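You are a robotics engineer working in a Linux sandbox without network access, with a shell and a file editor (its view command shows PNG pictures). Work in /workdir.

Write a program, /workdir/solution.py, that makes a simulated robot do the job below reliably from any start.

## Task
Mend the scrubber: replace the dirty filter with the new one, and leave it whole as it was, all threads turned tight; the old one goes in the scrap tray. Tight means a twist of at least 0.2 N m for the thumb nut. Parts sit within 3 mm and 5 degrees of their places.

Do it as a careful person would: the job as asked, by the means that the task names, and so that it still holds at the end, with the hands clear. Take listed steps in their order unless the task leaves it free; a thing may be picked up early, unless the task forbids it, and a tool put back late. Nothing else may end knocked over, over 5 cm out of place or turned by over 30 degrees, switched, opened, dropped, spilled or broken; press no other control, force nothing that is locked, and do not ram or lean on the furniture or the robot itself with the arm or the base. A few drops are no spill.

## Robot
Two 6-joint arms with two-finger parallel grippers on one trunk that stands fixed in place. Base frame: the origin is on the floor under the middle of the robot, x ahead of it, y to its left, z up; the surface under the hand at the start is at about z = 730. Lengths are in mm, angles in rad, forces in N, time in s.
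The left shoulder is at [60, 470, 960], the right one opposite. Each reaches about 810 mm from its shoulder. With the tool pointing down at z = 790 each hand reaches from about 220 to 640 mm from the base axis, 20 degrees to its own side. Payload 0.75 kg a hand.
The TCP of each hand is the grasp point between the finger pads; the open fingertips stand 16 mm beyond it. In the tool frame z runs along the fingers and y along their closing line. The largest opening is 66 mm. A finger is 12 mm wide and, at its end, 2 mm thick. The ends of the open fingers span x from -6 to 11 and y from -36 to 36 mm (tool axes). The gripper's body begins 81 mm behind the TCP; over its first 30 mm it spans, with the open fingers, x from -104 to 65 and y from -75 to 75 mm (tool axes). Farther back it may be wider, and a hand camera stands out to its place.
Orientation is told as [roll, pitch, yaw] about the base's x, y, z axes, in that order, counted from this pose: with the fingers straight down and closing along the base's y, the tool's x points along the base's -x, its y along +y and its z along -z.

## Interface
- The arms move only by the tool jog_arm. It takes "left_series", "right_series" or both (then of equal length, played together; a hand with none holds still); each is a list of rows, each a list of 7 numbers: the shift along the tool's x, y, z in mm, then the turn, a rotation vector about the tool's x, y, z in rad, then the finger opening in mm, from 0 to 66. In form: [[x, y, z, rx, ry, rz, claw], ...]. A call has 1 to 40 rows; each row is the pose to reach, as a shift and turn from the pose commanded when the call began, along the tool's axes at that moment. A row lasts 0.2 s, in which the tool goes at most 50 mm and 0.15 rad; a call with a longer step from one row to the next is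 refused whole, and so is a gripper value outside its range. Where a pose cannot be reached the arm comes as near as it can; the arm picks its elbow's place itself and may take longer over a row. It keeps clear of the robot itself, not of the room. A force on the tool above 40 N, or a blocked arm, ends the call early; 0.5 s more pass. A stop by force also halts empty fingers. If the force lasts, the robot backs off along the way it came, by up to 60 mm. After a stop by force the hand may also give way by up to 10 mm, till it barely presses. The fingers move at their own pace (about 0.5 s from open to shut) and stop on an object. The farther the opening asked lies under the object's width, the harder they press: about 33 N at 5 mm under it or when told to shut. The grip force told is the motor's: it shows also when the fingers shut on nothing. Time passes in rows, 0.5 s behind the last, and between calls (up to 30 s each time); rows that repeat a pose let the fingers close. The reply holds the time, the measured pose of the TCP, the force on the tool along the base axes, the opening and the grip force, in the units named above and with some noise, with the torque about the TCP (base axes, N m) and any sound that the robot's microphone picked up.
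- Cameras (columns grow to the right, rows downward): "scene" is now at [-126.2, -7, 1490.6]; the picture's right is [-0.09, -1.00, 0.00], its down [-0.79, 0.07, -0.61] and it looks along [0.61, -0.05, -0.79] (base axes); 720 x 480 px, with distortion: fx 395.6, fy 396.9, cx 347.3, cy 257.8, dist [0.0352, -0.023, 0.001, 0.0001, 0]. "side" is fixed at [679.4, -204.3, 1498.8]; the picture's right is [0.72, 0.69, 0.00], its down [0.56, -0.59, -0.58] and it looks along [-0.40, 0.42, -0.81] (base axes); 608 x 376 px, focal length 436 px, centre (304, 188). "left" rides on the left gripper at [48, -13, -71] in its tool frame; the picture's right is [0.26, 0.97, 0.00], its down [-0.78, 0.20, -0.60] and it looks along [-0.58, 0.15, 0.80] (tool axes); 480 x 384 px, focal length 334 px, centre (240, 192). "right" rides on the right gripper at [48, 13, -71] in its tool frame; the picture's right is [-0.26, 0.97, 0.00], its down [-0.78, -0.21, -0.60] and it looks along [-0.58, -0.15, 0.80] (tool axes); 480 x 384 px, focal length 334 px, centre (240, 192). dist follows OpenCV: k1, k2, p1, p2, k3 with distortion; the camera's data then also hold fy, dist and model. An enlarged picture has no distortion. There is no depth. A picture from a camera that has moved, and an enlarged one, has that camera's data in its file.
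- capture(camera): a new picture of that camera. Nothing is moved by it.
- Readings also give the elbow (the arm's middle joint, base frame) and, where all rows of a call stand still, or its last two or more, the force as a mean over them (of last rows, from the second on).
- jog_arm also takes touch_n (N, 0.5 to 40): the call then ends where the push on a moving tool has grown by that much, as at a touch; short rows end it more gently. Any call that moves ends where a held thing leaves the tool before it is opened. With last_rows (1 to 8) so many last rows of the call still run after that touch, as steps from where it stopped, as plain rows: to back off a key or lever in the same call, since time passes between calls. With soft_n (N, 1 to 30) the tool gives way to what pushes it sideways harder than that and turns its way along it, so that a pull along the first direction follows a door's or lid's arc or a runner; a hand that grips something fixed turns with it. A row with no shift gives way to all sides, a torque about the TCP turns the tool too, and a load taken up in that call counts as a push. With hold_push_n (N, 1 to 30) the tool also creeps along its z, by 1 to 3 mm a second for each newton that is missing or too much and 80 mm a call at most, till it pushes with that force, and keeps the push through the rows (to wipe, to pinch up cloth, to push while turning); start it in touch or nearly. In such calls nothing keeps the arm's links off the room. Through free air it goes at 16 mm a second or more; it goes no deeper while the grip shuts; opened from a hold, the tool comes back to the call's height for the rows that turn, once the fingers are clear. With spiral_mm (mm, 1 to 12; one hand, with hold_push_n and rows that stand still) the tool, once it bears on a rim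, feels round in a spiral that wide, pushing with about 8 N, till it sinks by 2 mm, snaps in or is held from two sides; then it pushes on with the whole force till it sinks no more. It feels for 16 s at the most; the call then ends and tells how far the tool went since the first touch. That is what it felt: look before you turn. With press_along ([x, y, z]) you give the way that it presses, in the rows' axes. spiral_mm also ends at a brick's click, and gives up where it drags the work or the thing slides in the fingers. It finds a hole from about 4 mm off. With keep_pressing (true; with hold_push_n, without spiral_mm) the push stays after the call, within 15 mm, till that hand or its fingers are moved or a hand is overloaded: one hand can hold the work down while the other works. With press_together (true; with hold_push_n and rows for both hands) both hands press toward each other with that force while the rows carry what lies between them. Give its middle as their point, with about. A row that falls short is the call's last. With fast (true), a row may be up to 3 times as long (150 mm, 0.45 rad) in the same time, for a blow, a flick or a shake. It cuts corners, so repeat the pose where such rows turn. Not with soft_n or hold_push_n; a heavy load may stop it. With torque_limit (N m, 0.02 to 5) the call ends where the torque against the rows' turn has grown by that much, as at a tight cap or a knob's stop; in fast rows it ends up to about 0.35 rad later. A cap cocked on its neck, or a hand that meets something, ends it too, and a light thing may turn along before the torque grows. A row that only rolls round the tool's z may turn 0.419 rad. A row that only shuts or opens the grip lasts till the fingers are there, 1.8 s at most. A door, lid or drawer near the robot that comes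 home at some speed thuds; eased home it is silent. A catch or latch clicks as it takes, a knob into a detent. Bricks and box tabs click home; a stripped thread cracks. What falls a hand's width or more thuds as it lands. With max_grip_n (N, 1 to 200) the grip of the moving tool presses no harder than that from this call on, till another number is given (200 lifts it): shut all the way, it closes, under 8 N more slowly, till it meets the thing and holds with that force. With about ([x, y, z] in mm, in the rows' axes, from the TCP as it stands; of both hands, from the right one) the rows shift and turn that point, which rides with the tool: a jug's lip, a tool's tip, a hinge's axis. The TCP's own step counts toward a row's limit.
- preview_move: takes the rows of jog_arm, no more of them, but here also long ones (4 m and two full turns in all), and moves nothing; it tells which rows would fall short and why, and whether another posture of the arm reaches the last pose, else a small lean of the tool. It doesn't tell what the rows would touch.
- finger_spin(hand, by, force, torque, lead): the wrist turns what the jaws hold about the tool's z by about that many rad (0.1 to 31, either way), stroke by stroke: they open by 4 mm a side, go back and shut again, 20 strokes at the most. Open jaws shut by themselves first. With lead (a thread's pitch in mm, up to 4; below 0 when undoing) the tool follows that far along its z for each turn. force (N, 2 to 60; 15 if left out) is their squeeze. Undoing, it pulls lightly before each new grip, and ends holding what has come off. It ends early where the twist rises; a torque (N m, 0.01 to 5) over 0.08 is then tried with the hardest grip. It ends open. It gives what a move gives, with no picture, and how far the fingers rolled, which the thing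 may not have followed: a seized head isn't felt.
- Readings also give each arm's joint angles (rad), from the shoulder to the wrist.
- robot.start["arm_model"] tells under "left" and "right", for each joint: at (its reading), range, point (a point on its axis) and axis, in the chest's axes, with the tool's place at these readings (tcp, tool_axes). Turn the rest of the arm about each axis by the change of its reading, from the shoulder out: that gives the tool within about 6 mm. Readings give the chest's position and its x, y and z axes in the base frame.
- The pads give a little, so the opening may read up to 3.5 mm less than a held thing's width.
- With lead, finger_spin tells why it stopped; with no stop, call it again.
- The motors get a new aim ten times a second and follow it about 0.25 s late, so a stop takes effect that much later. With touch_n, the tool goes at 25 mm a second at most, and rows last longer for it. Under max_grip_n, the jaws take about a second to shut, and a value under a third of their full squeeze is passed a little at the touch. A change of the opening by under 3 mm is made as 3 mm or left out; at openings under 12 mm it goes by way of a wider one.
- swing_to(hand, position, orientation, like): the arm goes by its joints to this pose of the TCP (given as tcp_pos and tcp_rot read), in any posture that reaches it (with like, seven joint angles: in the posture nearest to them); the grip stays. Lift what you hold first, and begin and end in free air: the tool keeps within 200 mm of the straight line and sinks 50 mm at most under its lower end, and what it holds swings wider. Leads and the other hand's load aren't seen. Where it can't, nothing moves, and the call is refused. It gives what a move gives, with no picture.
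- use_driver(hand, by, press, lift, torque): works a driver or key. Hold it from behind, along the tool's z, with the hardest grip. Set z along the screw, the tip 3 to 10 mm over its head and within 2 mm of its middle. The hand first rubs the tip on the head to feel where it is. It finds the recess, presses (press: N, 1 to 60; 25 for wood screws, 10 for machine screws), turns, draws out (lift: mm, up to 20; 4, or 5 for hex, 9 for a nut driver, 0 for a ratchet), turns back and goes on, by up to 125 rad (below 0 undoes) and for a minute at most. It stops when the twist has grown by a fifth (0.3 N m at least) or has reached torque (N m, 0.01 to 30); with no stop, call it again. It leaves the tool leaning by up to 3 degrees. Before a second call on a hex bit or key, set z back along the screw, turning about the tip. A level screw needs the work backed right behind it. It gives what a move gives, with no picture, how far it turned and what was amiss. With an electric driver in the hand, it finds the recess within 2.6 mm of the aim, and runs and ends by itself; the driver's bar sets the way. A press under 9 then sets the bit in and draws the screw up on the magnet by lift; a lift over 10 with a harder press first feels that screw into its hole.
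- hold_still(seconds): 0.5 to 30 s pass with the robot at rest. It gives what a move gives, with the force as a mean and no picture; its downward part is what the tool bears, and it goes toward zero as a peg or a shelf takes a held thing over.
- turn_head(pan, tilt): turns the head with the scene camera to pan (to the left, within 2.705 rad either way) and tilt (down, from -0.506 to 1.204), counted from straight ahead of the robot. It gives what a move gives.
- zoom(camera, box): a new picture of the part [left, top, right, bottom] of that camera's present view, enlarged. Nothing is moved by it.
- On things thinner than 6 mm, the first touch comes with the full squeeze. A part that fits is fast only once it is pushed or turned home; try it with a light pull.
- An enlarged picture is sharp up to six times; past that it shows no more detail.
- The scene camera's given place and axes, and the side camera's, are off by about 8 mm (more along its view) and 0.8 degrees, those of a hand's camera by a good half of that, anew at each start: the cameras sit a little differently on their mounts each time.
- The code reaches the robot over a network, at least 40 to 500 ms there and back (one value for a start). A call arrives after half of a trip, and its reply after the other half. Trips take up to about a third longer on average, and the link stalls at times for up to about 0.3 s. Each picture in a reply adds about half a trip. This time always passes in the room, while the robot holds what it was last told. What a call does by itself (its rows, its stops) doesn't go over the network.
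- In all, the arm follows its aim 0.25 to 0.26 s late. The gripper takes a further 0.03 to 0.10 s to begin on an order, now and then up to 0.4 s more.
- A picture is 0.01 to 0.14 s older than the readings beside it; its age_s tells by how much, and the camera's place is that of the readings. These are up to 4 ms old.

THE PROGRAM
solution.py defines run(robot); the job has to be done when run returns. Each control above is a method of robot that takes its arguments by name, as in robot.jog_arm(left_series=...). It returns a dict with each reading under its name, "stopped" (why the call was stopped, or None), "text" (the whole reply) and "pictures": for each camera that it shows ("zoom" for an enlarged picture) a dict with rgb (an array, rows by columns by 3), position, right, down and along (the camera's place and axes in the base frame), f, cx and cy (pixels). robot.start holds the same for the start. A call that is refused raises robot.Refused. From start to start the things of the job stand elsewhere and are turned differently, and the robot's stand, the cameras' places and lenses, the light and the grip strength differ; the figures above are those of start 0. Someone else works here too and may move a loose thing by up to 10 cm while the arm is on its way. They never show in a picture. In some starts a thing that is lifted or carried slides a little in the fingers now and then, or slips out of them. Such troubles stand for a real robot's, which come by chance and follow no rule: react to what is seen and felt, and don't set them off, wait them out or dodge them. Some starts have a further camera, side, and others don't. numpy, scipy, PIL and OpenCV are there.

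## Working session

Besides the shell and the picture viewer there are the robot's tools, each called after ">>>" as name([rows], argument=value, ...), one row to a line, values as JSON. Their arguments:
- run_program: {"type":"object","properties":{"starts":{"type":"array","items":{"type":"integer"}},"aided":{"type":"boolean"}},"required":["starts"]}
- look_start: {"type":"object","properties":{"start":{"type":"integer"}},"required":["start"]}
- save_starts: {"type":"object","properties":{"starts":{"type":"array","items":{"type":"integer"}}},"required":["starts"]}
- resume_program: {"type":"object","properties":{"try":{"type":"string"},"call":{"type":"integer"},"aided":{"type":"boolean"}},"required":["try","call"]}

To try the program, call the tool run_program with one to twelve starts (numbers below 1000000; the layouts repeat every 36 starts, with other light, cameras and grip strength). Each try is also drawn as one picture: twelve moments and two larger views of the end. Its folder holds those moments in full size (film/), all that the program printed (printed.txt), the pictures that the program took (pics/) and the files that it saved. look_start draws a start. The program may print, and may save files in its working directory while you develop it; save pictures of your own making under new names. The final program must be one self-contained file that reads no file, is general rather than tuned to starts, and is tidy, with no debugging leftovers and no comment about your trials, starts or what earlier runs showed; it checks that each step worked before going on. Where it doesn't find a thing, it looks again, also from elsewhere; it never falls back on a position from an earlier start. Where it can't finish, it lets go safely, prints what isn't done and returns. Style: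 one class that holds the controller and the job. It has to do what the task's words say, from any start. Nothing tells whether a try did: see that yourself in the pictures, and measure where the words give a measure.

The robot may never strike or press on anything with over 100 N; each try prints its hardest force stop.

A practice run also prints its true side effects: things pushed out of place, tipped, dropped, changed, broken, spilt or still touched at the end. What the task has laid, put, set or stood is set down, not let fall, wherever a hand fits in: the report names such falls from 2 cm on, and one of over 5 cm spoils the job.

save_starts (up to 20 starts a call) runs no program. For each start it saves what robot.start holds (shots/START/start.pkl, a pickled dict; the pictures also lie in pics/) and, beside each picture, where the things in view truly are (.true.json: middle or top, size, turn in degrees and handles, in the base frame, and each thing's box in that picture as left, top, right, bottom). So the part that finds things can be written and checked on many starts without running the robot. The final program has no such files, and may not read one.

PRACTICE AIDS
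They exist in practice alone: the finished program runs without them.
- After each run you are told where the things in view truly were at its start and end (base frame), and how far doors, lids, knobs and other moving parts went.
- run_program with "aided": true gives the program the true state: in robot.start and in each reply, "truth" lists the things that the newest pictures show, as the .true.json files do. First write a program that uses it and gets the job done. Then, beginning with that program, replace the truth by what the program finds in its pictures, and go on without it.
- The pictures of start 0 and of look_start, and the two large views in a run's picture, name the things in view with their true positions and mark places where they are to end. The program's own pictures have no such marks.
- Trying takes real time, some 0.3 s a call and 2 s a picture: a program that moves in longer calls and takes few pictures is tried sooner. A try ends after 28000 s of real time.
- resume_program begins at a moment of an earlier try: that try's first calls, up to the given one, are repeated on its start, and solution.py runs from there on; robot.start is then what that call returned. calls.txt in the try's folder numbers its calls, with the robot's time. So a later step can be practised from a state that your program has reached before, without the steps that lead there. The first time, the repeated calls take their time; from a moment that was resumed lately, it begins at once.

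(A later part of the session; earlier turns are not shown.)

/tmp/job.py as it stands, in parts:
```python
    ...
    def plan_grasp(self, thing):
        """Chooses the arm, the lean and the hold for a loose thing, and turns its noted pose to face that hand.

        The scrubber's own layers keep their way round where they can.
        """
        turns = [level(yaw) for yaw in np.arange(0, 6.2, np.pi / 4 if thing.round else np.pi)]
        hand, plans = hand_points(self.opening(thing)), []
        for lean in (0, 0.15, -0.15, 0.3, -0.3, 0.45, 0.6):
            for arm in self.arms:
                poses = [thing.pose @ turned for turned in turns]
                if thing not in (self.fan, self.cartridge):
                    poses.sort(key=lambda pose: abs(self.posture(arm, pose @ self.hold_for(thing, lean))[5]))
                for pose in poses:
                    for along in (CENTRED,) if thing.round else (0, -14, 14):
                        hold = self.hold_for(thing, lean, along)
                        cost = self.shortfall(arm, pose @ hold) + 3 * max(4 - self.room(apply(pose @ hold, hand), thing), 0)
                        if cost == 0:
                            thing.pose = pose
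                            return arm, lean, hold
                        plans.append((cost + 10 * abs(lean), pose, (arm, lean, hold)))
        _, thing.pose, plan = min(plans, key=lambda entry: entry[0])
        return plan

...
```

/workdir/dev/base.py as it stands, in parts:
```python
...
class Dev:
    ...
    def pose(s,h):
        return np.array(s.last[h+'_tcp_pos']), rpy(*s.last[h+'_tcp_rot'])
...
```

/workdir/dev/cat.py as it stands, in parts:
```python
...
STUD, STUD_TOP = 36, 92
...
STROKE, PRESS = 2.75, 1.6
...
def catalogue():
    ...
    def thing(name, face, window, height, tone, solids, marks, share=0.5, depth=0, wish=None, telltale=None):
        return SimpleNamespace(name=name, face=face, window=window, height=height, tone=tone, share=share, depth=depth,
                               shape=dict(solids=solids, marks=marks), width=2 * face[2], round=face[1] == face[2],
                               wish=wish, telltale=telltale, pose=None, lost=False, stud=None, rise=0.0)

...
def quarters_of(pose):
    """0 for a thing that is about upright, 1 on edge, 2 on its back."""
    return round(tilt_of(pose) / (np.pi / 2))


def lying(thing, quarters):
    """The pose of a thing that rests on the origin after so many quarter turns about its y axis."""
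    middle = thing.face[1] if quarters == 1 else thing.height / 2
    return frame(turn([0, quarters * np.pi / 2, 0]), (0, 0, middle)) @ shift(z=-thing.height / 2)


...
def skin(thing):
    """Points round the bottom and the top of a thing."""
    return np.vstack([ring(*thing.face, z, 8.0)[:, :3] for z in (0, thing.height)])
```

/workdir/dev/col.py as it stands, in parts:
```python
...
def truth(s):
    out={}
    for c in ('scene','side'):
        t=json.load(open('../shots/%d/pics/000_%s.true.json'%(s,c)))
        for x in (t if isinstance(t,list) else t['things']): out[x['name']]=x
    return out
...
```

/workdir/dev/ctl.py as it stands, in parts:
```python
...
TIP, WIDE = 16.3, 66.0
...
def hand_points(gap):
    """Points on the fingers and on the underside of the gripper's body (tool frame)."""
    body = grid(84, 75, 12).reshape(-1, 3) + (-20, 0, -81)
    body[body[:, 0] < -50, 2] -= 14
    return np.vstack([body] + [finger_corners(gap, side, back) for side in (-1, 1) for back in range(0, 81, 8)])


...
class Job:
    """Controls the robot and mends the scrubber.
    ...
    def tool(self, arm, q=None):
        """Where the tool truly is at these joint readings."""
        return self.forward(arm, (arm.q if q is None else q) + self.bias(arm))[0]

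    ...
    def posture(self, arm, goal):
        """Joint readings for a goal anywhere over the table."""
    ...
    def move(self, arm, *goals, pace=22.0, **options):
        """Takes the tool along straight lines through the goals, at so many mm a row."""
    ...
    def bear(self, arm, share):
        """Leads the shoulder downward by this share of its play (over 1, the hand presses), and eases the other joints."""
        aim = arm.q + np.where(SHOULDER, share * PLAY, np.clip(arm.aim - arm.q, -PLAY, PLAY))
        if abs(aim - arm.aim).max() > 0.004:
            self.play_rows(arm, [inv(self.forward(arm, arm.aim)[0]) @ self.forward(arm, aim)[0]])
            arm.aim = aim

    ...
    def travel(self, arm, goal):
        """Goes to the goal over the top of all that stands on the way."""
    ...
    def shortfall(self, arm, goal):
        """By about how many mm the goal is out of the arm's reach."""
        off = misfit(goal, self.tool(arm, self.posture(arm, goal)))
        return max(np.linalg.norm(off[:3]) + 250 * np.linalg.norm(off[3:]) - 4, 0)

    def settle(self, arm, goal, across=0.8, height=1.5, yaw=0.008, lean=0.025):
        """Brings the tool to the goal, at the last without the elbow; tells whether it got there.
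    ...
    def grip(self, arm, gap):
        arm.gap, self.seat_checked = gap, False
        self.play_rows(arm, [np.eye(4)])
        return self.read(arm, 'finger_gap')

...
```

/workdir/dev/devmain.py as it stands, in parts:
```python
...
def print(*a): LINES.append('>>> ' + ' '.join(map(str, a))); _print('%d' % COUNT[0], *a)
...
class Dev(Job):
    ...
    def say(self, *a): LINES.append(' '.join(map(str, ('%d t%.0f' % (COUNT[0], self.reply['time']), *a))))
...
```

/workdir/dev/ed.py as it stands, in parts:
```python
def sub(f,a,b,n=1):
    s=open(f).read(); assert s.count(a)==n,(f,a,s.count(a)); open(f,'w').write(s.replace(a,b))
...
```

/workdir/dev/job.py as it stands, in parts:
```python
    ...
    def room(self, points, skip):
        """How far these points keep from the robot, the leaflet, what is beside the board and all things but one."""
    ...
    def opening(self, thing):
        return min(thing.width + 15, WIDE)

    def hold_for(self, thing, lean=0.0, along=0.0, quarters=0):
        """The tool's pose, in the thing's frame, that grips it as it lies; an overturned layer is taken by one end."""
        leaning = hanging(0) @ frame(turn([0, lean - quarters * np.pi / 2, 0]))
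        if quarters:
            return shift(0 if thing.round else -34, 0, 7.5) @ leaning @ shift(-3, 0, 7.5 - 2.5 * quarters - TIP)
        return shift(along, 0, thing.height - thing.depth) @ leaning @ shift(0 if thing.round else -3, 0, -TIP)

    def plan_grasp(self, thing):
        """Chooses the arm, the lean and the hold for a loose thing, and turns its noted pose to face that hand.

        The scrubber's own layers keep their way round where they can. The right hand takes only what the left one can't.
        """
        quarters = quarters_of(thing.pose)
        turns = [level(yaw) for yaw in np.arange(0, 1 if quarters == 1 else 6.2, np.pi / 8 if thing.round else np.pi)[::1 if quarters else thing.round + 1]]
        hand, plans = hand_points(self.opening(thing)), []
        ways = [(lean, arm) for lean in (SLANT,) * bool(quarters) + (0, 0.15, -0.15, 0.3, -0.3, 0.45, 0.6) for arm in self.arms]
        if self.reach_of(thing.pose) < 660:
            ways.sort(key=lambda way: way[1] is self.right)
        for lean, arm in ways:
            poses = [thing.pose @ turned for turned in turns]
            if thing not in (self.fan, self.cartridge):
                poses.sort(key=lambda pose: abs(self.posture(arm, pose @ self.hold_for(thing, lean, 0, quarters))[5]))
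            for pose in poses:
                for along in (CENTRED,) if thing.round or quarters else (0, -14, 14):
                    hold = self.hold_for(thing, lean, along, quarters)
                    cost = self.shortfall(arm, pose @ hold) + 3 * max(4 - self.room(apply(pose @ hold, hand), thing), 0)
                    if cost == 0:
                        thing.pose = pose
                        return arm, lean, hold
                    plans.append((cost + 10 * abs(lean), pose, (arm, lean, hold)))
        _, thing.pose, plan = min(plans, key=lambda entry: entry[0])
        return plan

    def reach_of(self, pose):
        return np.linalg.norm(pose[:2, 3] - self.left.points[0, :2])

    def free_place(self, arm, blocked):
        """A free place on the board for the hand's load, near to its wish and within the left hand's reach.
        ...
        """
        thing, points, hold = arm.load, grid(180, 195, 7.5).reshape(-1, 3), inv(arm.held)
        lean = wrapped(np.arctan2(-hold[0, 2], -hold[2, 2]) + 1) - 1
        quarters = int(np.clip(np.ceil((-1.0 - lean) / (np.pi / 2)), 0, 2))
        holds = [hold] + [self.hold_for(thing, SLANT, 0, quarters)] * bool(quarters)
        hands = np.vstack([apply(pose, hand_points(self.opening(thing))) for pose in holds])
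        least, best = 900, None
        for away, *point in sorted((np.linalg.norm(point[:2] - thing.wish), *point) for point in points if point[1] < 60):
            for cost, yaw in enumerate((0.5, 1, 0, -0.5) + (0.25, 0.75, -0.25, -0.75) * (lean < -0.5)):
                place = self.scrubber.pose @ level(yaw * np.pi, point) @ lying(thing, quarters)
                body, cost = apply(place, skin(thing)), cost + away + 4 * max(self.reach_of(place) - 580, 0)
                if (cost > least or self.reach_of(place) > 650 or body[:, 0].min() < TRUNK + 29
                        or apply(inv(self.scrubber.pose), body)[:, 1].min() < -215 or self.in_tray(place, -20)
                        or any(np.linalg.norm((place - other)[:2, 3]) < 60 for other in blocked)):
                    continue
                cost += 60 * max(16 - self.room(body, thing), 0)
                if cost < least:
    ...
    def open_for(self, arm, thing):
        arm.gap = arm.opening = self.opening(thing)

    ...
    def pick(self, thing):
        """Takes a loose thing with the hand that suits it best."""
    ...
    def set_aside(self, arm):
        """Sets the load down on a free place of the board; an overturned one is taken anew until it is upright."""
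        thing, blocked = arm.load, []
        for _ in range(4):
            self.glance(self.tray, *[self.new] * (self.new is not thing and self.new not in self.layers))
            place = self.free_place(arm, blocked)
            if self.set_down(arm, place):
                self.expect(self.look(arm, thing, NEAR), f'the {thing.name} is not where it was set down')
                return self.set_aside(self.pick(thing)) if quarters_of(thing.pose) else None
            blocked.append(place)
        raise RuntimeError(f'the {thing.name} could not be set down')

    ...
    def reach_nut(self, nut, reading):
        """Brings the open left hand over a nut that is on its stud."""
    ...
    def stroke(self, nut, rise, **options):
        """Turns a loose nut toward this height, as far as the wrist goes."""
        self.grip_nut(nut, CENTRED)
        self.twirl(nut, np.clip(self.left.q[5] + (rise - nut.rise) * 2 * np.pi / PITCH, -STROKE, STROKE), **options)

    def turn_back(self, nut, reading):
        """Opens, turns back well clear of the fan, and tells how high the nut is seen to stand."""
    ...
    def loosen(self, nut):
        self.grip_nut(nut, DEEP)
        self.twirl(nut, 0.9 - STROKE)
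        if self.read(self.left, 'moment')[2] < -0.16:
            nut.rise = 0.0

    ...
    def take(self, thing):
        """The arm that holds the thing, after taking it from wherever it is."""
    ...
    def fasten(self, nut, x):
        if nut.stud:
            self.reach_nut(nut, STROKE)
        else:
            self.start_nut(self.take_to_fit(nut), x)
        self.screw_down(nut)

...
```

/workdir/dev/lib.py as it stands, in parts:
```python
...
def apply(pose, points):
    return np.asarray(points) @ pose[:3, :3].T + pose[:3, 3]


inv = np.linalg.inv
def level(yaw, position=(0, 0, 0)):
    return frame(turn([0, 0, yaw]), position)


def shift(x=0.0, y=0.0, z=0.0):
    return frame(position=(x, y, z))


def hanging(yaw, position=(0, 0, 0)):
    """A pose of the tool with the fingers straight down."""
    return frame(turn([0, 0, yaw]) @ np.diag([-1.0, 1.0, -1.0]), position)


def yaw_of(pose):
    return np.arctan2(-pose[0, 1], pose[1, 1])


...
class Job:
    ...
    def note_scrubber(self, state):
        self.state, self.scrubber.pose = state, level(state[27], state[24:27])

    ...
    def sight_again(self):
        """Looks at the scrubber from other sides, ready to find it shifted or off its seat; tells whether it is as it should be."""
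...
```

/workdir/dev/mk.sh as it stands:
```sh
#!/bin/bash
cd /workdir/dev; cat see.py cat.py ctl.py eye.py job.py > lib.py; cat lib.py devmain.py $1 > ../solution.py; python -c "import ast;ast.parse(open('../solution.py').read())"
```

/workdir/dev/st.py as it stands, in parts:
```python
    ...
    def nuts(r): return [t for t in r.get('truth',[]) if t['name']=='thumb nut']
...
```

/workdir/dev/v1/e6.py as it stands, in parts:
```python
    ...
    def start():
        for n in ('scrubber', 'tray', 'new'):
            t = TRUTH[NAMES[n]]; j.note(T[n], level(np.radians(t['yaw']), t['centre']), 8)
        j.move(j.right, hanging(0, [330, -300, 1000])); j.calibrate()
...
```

```bash
cd /workdir/dev; python - <<'E'
from ed import *
sub('job.py',"* (lean < -0.5))","* bool(lean < -0.5))")
sub('job.py',"np.pi / 8 if thing.round else np.pi)[::1 if quarters else thing.round + 1]]","np.pi / 4 if thing.round else np.pi)]")
E
./mk.sh m.py && time python t5.py
```

```text
 0 380,85 new( 121  -19  -50) ( -30 -120   90)( -52  -82   90)(-180 -112   90)(  30 -120   90)[l 0.00 0 r16 s0] far0 1s
 1 430,135 new( 138   31 -129) ( -30 -135   90)( -30  -90   90)(-180 -113   90)( -98 -112   90)[l 0.15 0 r24 s0](  45 -135   90)[l 0.00 0 r22 s0] far0 0s
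 2 380,85 new( 110  -64  -70) ( -30 -120   90)( -52  -82   90)(-180 -112   90)(  30 -120   90)[l 0.00 0 r13 s0] far0 1s
 3 430,35 new( 124   60  164) ( -30 -135   90)( -30  -90   90)(-180 -112   90)( -98 -112   90)[r 0.00 0 r30 s0](  45 -135   90)[l 0.00 0 r22 s0] far7 0s
 4 430,35 new( 116  -96  -68) ( -30 -135   90)( -30  -90   90)(-180 -112   90)( -98 -112   90)[r 0.00 0 r43 s0](  45 -135   90)[l 0.00 0 r22 s0] far7 0s
 5 430,35 new( 133  -82 -135) ( -30 -135   90)( -30  -90   90)(-180 -112   90)( -98 -112   90)[l 0.15 14 r18 s0](  45 -135   90)[l 0.00 0 r22 s0] far7 0s
 6 430,35 new( 104  -93 -164) ( -30 -135   90)( -30  -90   90)(-180 -112   90)( -98 -112   90)[l 0.00 -14 r13 s0] far7 0s
 7 430,35 new(  45  100 -173) ( -30 -135   90)( -30  -90   90)(-180 -112   90)( -98 -112   90)[l 0.45 14 r8 s0](  45 -135  180)[l 0.00 0 r36 s0] far7 1s
 8 380,35 new( 147   91 -162) ( -30 -120   90)( -52  -82   90)(-180 -112   90)(  30 -120   90)[r 0.00 0 r21 s0]( 112 -120   90)[l 0.00 0 r14 s0] far0 2s
 9 480,85 new( 183  -51   -5) ( -30 -135   90)( -30  -90   90)(-180 -112   90)( -98 -112   90)[r 0.00 0 r35 s0](  45 -135   90)[l 0.00 0 r22 s0] far2 0s
10 430,35 new( 127   61  -42) ( -30 -135   90)( -30  -90   90)(-180 -112   90)( -98 -112   90)[r 0.00 0 r22 s0](  45 -135   90)[l 0.00 0 r22 s0] far7 0s
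11 430,85 new( 148  -50  -15) ( -30 -135   90)( -30  -90   90)(-180 -112   90)( -98 -112   90)[l 0.15 14 r23 s0](  45 -135   90)[l 0.00 0 r22 s0] far0 0s
12 430,35 new(  56 -103   10) ( -30 -135   90)( -37  -90   90)(-180 -112   90)( -98 -112   90)[l 0.00 0 r14 s0] far7 0s
13 430,85 new( 178  -58  120) ( -30 -135   90)( -30  -90   90)(-180 -112   90)( -98 -112   90)[r 0.00 0 r26 s0](  45 -135   90)[l 0.00 0 r22 s0] far0 0s
14 430,35 new( 117  -38   94) ( -30 -135   90)( -30  -90   90)(-180 -112   90)( -98 -112   90)[r 0.00 0 r10 s0](  45 -135   90)[l 0.00 0 r22 s0] far7 0s
15 430,35 new( 178  -49  -88) ( -30 -135   90)( -30  -90   90)(-180 -112   90)( -98 -112   90)[r 0.00 0 r33 s0](  45 -135   90)[l 0.00 0 r22 s0] far7 0s
16 480,85 new( 148  -63 -138) ( -30 -135   90)( -30  -90   90)(-180 -112   90)( -98 -112   90)[l 0.15 14 r27 s0](  45 -135   90)[l 0.00 0 r22 s0] far2 0s
17 430,85 new( 179   63   19) ( -30 -135   90)( -30  -90   90)(-180 -112   90)( -98 -112   90)[r 0.00 0 r26 s0](  45 -135   90)[l 0.00 0 r22 s0] far0 0s
18 380,35 new( 128   73   73) ( -30 -120   90)( -52  -82   90)(-180 -112   90)(  30 -120   90)[r 0.00 0 r29 s0]( 112 -120   90)[l 0.00 0 r14 s0] far0 2s
19 430,35 new( 186   52  172) ( -30 -135   90)( -30  -90   90)(-180 -112   90)( -98 -112   90)[r 0.00 0 r29 s0](  45 -135   90)[l 0.00 0 r22 s0] far7 0s
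20 430,35 new( 164  -92   75) ( -30 -135   90)( -30  -90   90)(-180 -112   90)( -98 -112   90)[r 0.00 0 r39 s0](  45 -135   90)[l 0.00 0 r22 s0] far7 0s
21 430,35 new( 122  -73  145) ( -30 -135   90)( -30  -90   90)(-180 -112   90)( -98 -112   90)[r 0.00 0 r46 s0](  45 -135   90)[l 0.00 0 r22 s0] far7 0s
22 430,35 new( 184 -100    3) ( -30 -135   90)( -30  -90   90)(-180 -112   90)( -98 -112   90)[r 0.00 0 r36 s0](  45 -135   90)[l 0.00 0 r22 s0] far7 0s
23 380,85 new( 122  -32   40) ( -30 -120   90)( -52  -82   90)(-180 -112   90)(  30 -120   90)[l 0.00 0 r21 s0] far0 1s
24 430,85 new( 145  -72  117) ( -30 -135   90)( -30  -90   90)(-180 -112   90)( -98 -112   90)[r 0.00 0 r38 s0](  45 -135   90)[l 0.00 0 r22 s0] far0 0s
25 430,35 new( 168  -44   76) ( -30 -135   90)( -30  -90   90)(-180 -112   90)( -98 -112   90)[r 0.00 0 r36 s0](  45 -135   90)[l 0.00 0 r22 s0] far7 0s
26 430,35 new( 169   32  -21) ( -30 -135   90)( -30  -90   90)(-180 -112   90)( -98 -112   90)[r 0.00 0 r33 s0](  45 -135   90)[l 0.00 0 r22 s0] far7 0s
27 430,35 new( 208  -69   80) ( -30 -135   90)( -30  -90   90)(-180 -112   90)( -98 -112   90)[r 0.00 0 r7 s0](  45 -135   90)[l 0.00 0 r22 s0] far7 0s
28 480,85 new( 129   26  171) ( -30 -135   90)( -30  -90   90)(-180 -112   90)( -98 -112   90)[r 0.15 0 r24 s0](  45 -135   -0)[l 0.00 0 r36 s0] far2 0s
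29 430,35 new( 114  -21   69) ( -30 -135   90)( -30  -90   90)(-180 -112   90)( -98 -112   90)[l 0.45 0 r6 s0](  45 -135  180)[l 0.00 0 r36 s0] far7 0s
30 480,135 new( 147 -100   11) ( -30 -135   90)( -30  -90   90)(-180 -113   90)( -98 -112   90)[l 0.00 0 r40 s0] far0 0s
31 380,85 new( 189   48   49) ( -30 -120   90)( -52  -82   90)(-180 -112   90)(  30 -120   90)[r 0.00 0 r23 s0]( 112 -120   90)[l 0.00 0 r14 s0] far0 2s
32 430,35 new(  45  -93  -20) ( -30 -135   90)( -45  -82   90)(-180 -112   90)( -98 -142   90)[l 0.00 0 r6 s0] far7 0s
33 430,35 new(  62 -104   54) ( -30 -135   90)( -30  -90   90)(-180 -112   90)( -98 -112   90)[l 0.00 0 r21 s0] far7 0s
34 430,35 new( 194    7  170) ( -30 -135   90)( -30  -90   90)(-180 -112   90)( -98 -112   90)[r 0.00 0 r26 s0](  45 -135   90)[l 0.00 0 r22 s0] far7 0s
35 430,35 new( 180 -103  -45) ( -30 -135   90)( -30  -90   90)(-180 -112   90)( -98 -112   90)[r 0.00 0 r26 s0](  45 -135   90)[l 0.00 0 r22 s0] far7 0s
real	0m18.743s
user	0m18.827s
sys	0m0.044s
```

```bash
cd /workdir/dev; python - <<'E'
from ed import *
sub('job.py',"        if self.reach_of(thing.pose) < 660:\n","        if thing.passed_on:\n")
sub('job.py',"The right hand takes only what the left one can't.","What the right hand has passed on goes to the left.")
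sub('job.py',"        thing, blocked = arm.load, []\n","        thing, blocked = arm.load, []\n        thing.passed_on = arm is self.right\n")
sub('cat.py',"pose=None, lost=False, stud","pose=None, lost=False, passed_on=False, stud")
E
./mk.sh m.py; cat > t14.py <<'E'
from col import *
import time, lib
lib.camera_mount=lambda p,told,g: told
def ps(p,S): q=inv(S)@p; return '(%4.0f %4.0f %4.0f q%d)'%(q[0,3],q[1,3],np.degrees(yaw_of(q)),quarters_of(q))
import sys
rng=np.random.default_rng(0)
for s in map(int,sys.argv[1:]):
  for which in ('nut','nut','fan','fan'):
    st=pickle.load(open('../shots/%d/start.pkl'%s,'rb')); T=truth(s); t0=time.time()
    j=Job(SimpleNamespace(start=st)); c=T['air scrubber base']['centre']
    j.note_scrubber(np.r_[np.zeros(24),c[0],c[1],739,-np.pi/2]); S=j.scrubber.pose
    j.tray.pose=shift(c[0]+20,c[1]+165,739); f=T['filter']; j.new.pose=level(np.radians(f['yaw']),(*f['centre'][:2],739))
    out='%2d %d,%d %s '%(s,c[0],c[1],which)
    def aside(arm,th,hold):
        arm.load,arm.held=th,inv(hold); th.pose=None; th.passed_on=arm is j.right
        th.pose=j.free_place(arm,[]); arm.load=None
        g=th.pose@hold
        return ps(th.pose,S)+'r%.0f s%.0f %s'%(j.room(apply(g,hand_points(j.opening(th))),th),j.shortfall(arm,g),np.round(j.posture(arm,g)[3:],1))
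    def plan(th):
        arm,lean,hold=j.plan_grasp(th); g=th.pose@hold
        return arm,hold,' [%s %.2f r%.0f s%.0f]'%(arm.hand[0],lean,j.room(apply(g,hand_points(j.opening(th))),th),j.shortfall(arm,g))
    try:
        for n in j.nuts: n.stud=None; aside(j.left,n,j.hold_for(n))
        th=j.nuts[0] if which=='nut' else j.fan
        if which=='fan': j.layers.pop()
        else: j.new.pose=None
        while True:
            th.pose=S@level(rng.uniform(0,6),(rng.uniform(-100,100),rng.uniform(-130,60),0))@lying(th,2)
            if j.room(apply(th.pose,skin(th)),th)>3: break
        out+=ps(th.pose,S)
        for k in range(4):
            arm,hold,txt=plan(th); out+=txt+aside(arm,th,hold)
            if not quarters_of(th.pose): break
    except RuntimeError as e: out+=' ERR '+str(e)
    print(out,'%.0fs'%(time.time()-t0),flush=True)
E
python t14.py 3 8 9 0 1
```

```text
 3 430,35 nut ( -46 -122 -141 q2) [l 0.00 r14 s0]( -30 -142  180 q2)r15 s0 [0.  0.9 2.6] [l 0.68 r14 s0]( -44 -142   -0 q1)r18 s0 [ 2.1  0.7 -2.7] [l 0.68 r12 s0]( -30 -142   -0 q0)r15 s0 [ 2.1  0.7 -2.7] 0s
 3 430,35 nut (  63 -129  -39 q2) [l 0.68 r29 s0]( -44 -142   -0 q1)r18 s0 [ 2.1  0.7 -2.7] [l 0.68 r12 s0]( -30 -142   -0 q0)r15 s0 [ 2.1  0.7 -2.7] 0s
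 3 430,35 fan (  75 -119   82 q2) [l 0.00 r20 s0](-180 -112   -0 q2)r20 s0 [-0.   0.7 -0.7] [l 0.68 r14 s0](-180 -120   90 q1)r22 s0 [-1.5  0.8  2.6] [l 0.68 r33 s0](-180 -112  180 q0)r10 s0 [-0.4  1.7  2.7] 0s
 3 430,35 fan (  94 -127  -41 q2) [l 0.00 r24 s0](-180 -112   -0 q2)r20 s0 [-0.   0.7 -0.7] [l 0.68 r14 s0](-180 -120   90 q1)r22 s0 [-1.5  0.8  2.6] [l 0.68 r33 s0](-180 -112  180 q0)r10 s0 [-0.4  1.7  2.7] 0s
 8 380,35 nut (  96   52  -63 q2) [r 0.68 r6 s0]( 104 -112  180 q1)r12 s0 [ 2.2  0.7 -2.8] [l 0.68 r12 s0]( -30 -150  -90 q0)r10 s0 [ 0.6  1.6 -2.5] 7s
 8 380,35 nut (  95   39   51 q2) [r 0.68 r21 s0]( 104 -112  180 q1)r12 s0 [ 2.2  0.7 -2.8] [l 0.68 r12 s0]( -30 -150  -90 q0)r10 s0 [ 0.6  1.6 -2.5] 8s
 8 380,35 fan (  44 -127   10 q2) [r 0.68 r7 s0](  45  -83   90 q1)r9 s0 [-1.1  1.   2.1] [l 0.00 r41 s0](-180 -120   90 q1)r45 s0 [0.  0.8 0.9] [l 0.68 r33 s0](-180 -112  180 q0)r10 s0 [-0.3  1.7  2.8] 12s
 8 380,35 fan (  68 -117   23 q2) [r 0.68 r18 s0](  45  -83   90 q1)r9 s0 [-1.1  1.   2.1] [l 0.00 r41 s0](-180 -120   90 q1)r45 s0 [0.  0.8 0.9] [l 0.68 r33 s0](-180 -112  180 q0)r10 s0 [-0.3  1.7  2.8] 12s
 9 480,85 nut ( -55 -106  -55 q2) [l 0.68 r18 s0]( -37 -142   -0 q1)r15 s0 [ 1.8  0.7 -2.7] [l 0.68 r22 s0]( -30 -135   90 q0)r31 s0 [-1.5  0.8  2.5] 0s
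 9 480,85 nut (  12  -75  -82 q2) [l 0.68 r4 s0]( -37 -142   -0 q1)r15 s0 [ 1.8  0.7 -2.7] [l 0.68 r22 s0]( -30 -135   90 q0)r31 s0 [-1.5  0.8  2.5] 0s
 9 480,85 fan (  70 -102 -156 q2) [l 0.68 r17 s0](-180 -120   90 q1)r33 s0 [-1.8  0.7  2.7] [l 0.68 r33 s0](-180 -112  180 q0)r10 s0 [-0.5  1.6  2.7] 0s
 9 480,85 fan (  82 -122  140 q2) [l 0.00 r14 s0](-180 -112   -0 q2)r20 s0 [-0.   0.7 -0.9] [l 0.68 r14 s0](-180 -120   90 q1)r33 s0 [-1.8  0.7  2.7] [l 0.68 r33 s0](-180 -112  180 q0)r10 s0 [-0.5  1.6  2.7] 0s
 0 380,85 nut ( -27 -115    3 q2) [l 0.68 r9 s0](   1 -112   -0 q1)r10 s0 [ 2.2  0.7 -2.8] [l 0.68 r12 s0]( -30 -150  -90 q0)r10 s0 [ 0.6  1.5 -2.6] 1s
 0 380,85 nut (  95   17  168 q2) [r 0.68 r17 s0]( 135  -82   90 q1)r11 s0 [-1.3  0.9  2.3] [l 0.00 r33 s0]( -29 -112   -0 q1)r12 s0 [-0.   0.8 -0.5] [l 0.68 r12 s0]( -30 -150  -90 q0)r10 s0 [ 0.6  1.5 -2.6] 12s
 0 380,85 fan ( -22 -118   61 q2) [l 0.00 r2 s0](-180 -112   -0 q2)r12 s0 [-0.   0.5 -0.7] [l 0.68 r12 s0](-172 -112  180 q1)r12 s0 [-0.4  1.6  2.8] [l 0.68 r12 s0](-180 -112  180 q0)r10 s0 [-0.4  1.5  2.8] 0s
 0 380,85 fan (  83 -106  -97 q2) [l -0.30 r10 s0](-180 -112   -0 q2)r12 s0 [ 0.8  0.3 -1.6] [l 0.68 r12 s0](-172 -112  180 q1)r12 s0 [-0.4  1.6  2.8] [l 0.68 r12 s0](-180 -112  180 q0)r10 s0 [-0.4  1.5  2.8] 0s
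 1 430,135 nut ( -86   35   25 q2) [l 0.00 r5 s0]( -30 -142  180 q2)r15 s0 [0.  0.7 2.5] [l 0.68 r14 s0]( -24 -142  180 q1)r15 s0 [-0.4  1.7  2.8] [l 0.68 r15 s0]( -30 -142  180 q0)r15 s0 [-0.4  1.7  2.8] 1s
 1 430,135 nut (  -1  -99 -142 q2) [l 0.68 r15 s0]( -24 -142  180 q1)r15 s0 [-0.4  1.7  2.8] [l 0.68 r15 s0]( -30 -142  180 q0)r15 s0 [-0.4  1.7  2.8] 0s
 1 430,135 fan (  83 -118 -135 q2) [r 0.68 r17 s0]( 150 -128   90 q1)r14 s0 [-1.1  1.   2.1] [l 0.00 r66 s0](-180 -121   90 q1)r50 s0 [0.  0.8 0.5] [l 0.68 r33 s0](-180 -113  180 q0)r10 s0 [-0.5  1.4  2.8] 53s
 1 430,135 fan (  76 -114  145 q2) [l 0.00 r8 s0](-180 -113   -0 q2)r20 s0 [-0.   0.5 -0.9] [l 0.68 r14 s0](-180 -121   90 q1)r22 s0 [-1.9  0.8  2.8] [l 0.68 r33 s0](-180 -113  180 q0)r10 s0 [-0.5  1.4  2.8] 0s
```

```bash
cd /workdir/dev; cat > x1.py <<'E'
RESUME, FIRST, LAST, CAP = None, 0, 99, 1100
import copy
def mirrored(t):
    h=t.height
    return dict(solids=[(*s[:4],h-s[5],h-s[4]) for s in t.shape['solids']],marks=[(*m[:4],h-m[4]) for m in t.shape['marks']])
def x_steps(self):
    left,right=self.nuts; key=int(sum(self.robot.start['left_tcp_pos'])*10)
    rng=np.random.default_rng(key); done=set()
    def once(name,f):
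        def g():
            if name not in done: done.add(name); f()
        return g
    def unseat():
        arm,hold=self.left,hanging(0,(0,0,30+TIP)); pose=self.scrubber.pose
        self.open_for(arm,self.fan); self.travel(arm,pose@shift(z=100)@hold); self.settle(arm,pose@shift(z=70)@hold,1.5,4)
        self.move(arm,pose@shift(z=2)@hold,pace=5,touch_n=25); self.grip(arm,0); t=self.tool(arm)
        a=rng.uniform(0,6.3); off=level(rng.uniform(-.1,.1),(6*np.cos(a),6*np.sin(a),0))
        goal=pose@off@inv(pose)@t
        self.move(arm,shift(z=14)@t,shift(z=14)@goal,shift(z=0)@goal,pace=4); self.bear(arm,0.5); self.grip(arm,arm.opening); self.move(arm,shift(z=100)@self.tool(arm),pace=6)
        self.say('UNSEATED')
    def again(): self.say('AGAIN',self.sight_again())
    def updown():
        self.reach_nut(right,-STROKE); self.loosen(right); self.turn_back(right,-STROKE)
        while right.rise<4.5: self.stroke(right,5); self.turn_back(right,-STROKE if right.rise<4.5 else STROKE)
    def overturn(t):
        def f():
            shape,tell=t.shape,t.telltale; t.shape=mirrored(t); t.pose=t.pose@lying(t,2); t.telltale=None
            try: self.set_aside(self.pick(t))
            finally: t.shape,t.telltale=shape,tell
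            t.lost=True; self.say('OVERTURNED')
        return f
    def aside(t): return lambda: self.set_aside(self.take(t))
    S=[('find',self.prepare)]
    if key%3:
        S+=[('unseat',once('u1',unseat)),('again',again),('unseat',once('u2',unseat)),('again',again),('up',once('up',updown)),('down',lambda:self.fasten(right,STUD)),
            ('off',aside(right)),('overturn',once('o',overturn(right))),('back',aside(right))]
    else:
        S+=[('off',aside(left)),('off',aside(right)),('fan',aside(self.fan)),('overturn',once('o',overturn(self.fan))),('back',aside(self.fan))]
    return S
Job.steps=x_steps
E
./mk.sh x1.py; python - <<'E'
import pickle
for s in range(36):
    import json,glob
    st=pickle.load(open('/workdir/shots/%d/start.pkl'%s,'rb'))
    print(s,int(sum(st['left_tcp_pos'])*10)%3,end=' | ')
E
```

```text
0 2 | 1 1 | 2 2 | 3 2 | 4 2 | 5 1 | 6 0 | 7 1 | 8 0 | 9 1 | 10 0 | 11 0 | 12 1 | 13 1 | 14 0 | 15 0 | 16 1 | 17 0 | 18 1 | 19 1 | 20 2 | 21 2 | 22 1 | 23 1 | 24 2 | 25 2 | 26 2 | 27 1 | 28 1 | 29 1 | 30 2 | 31 0 | 32 1 | 33 0 | 34 1 | 35 2 | 
```

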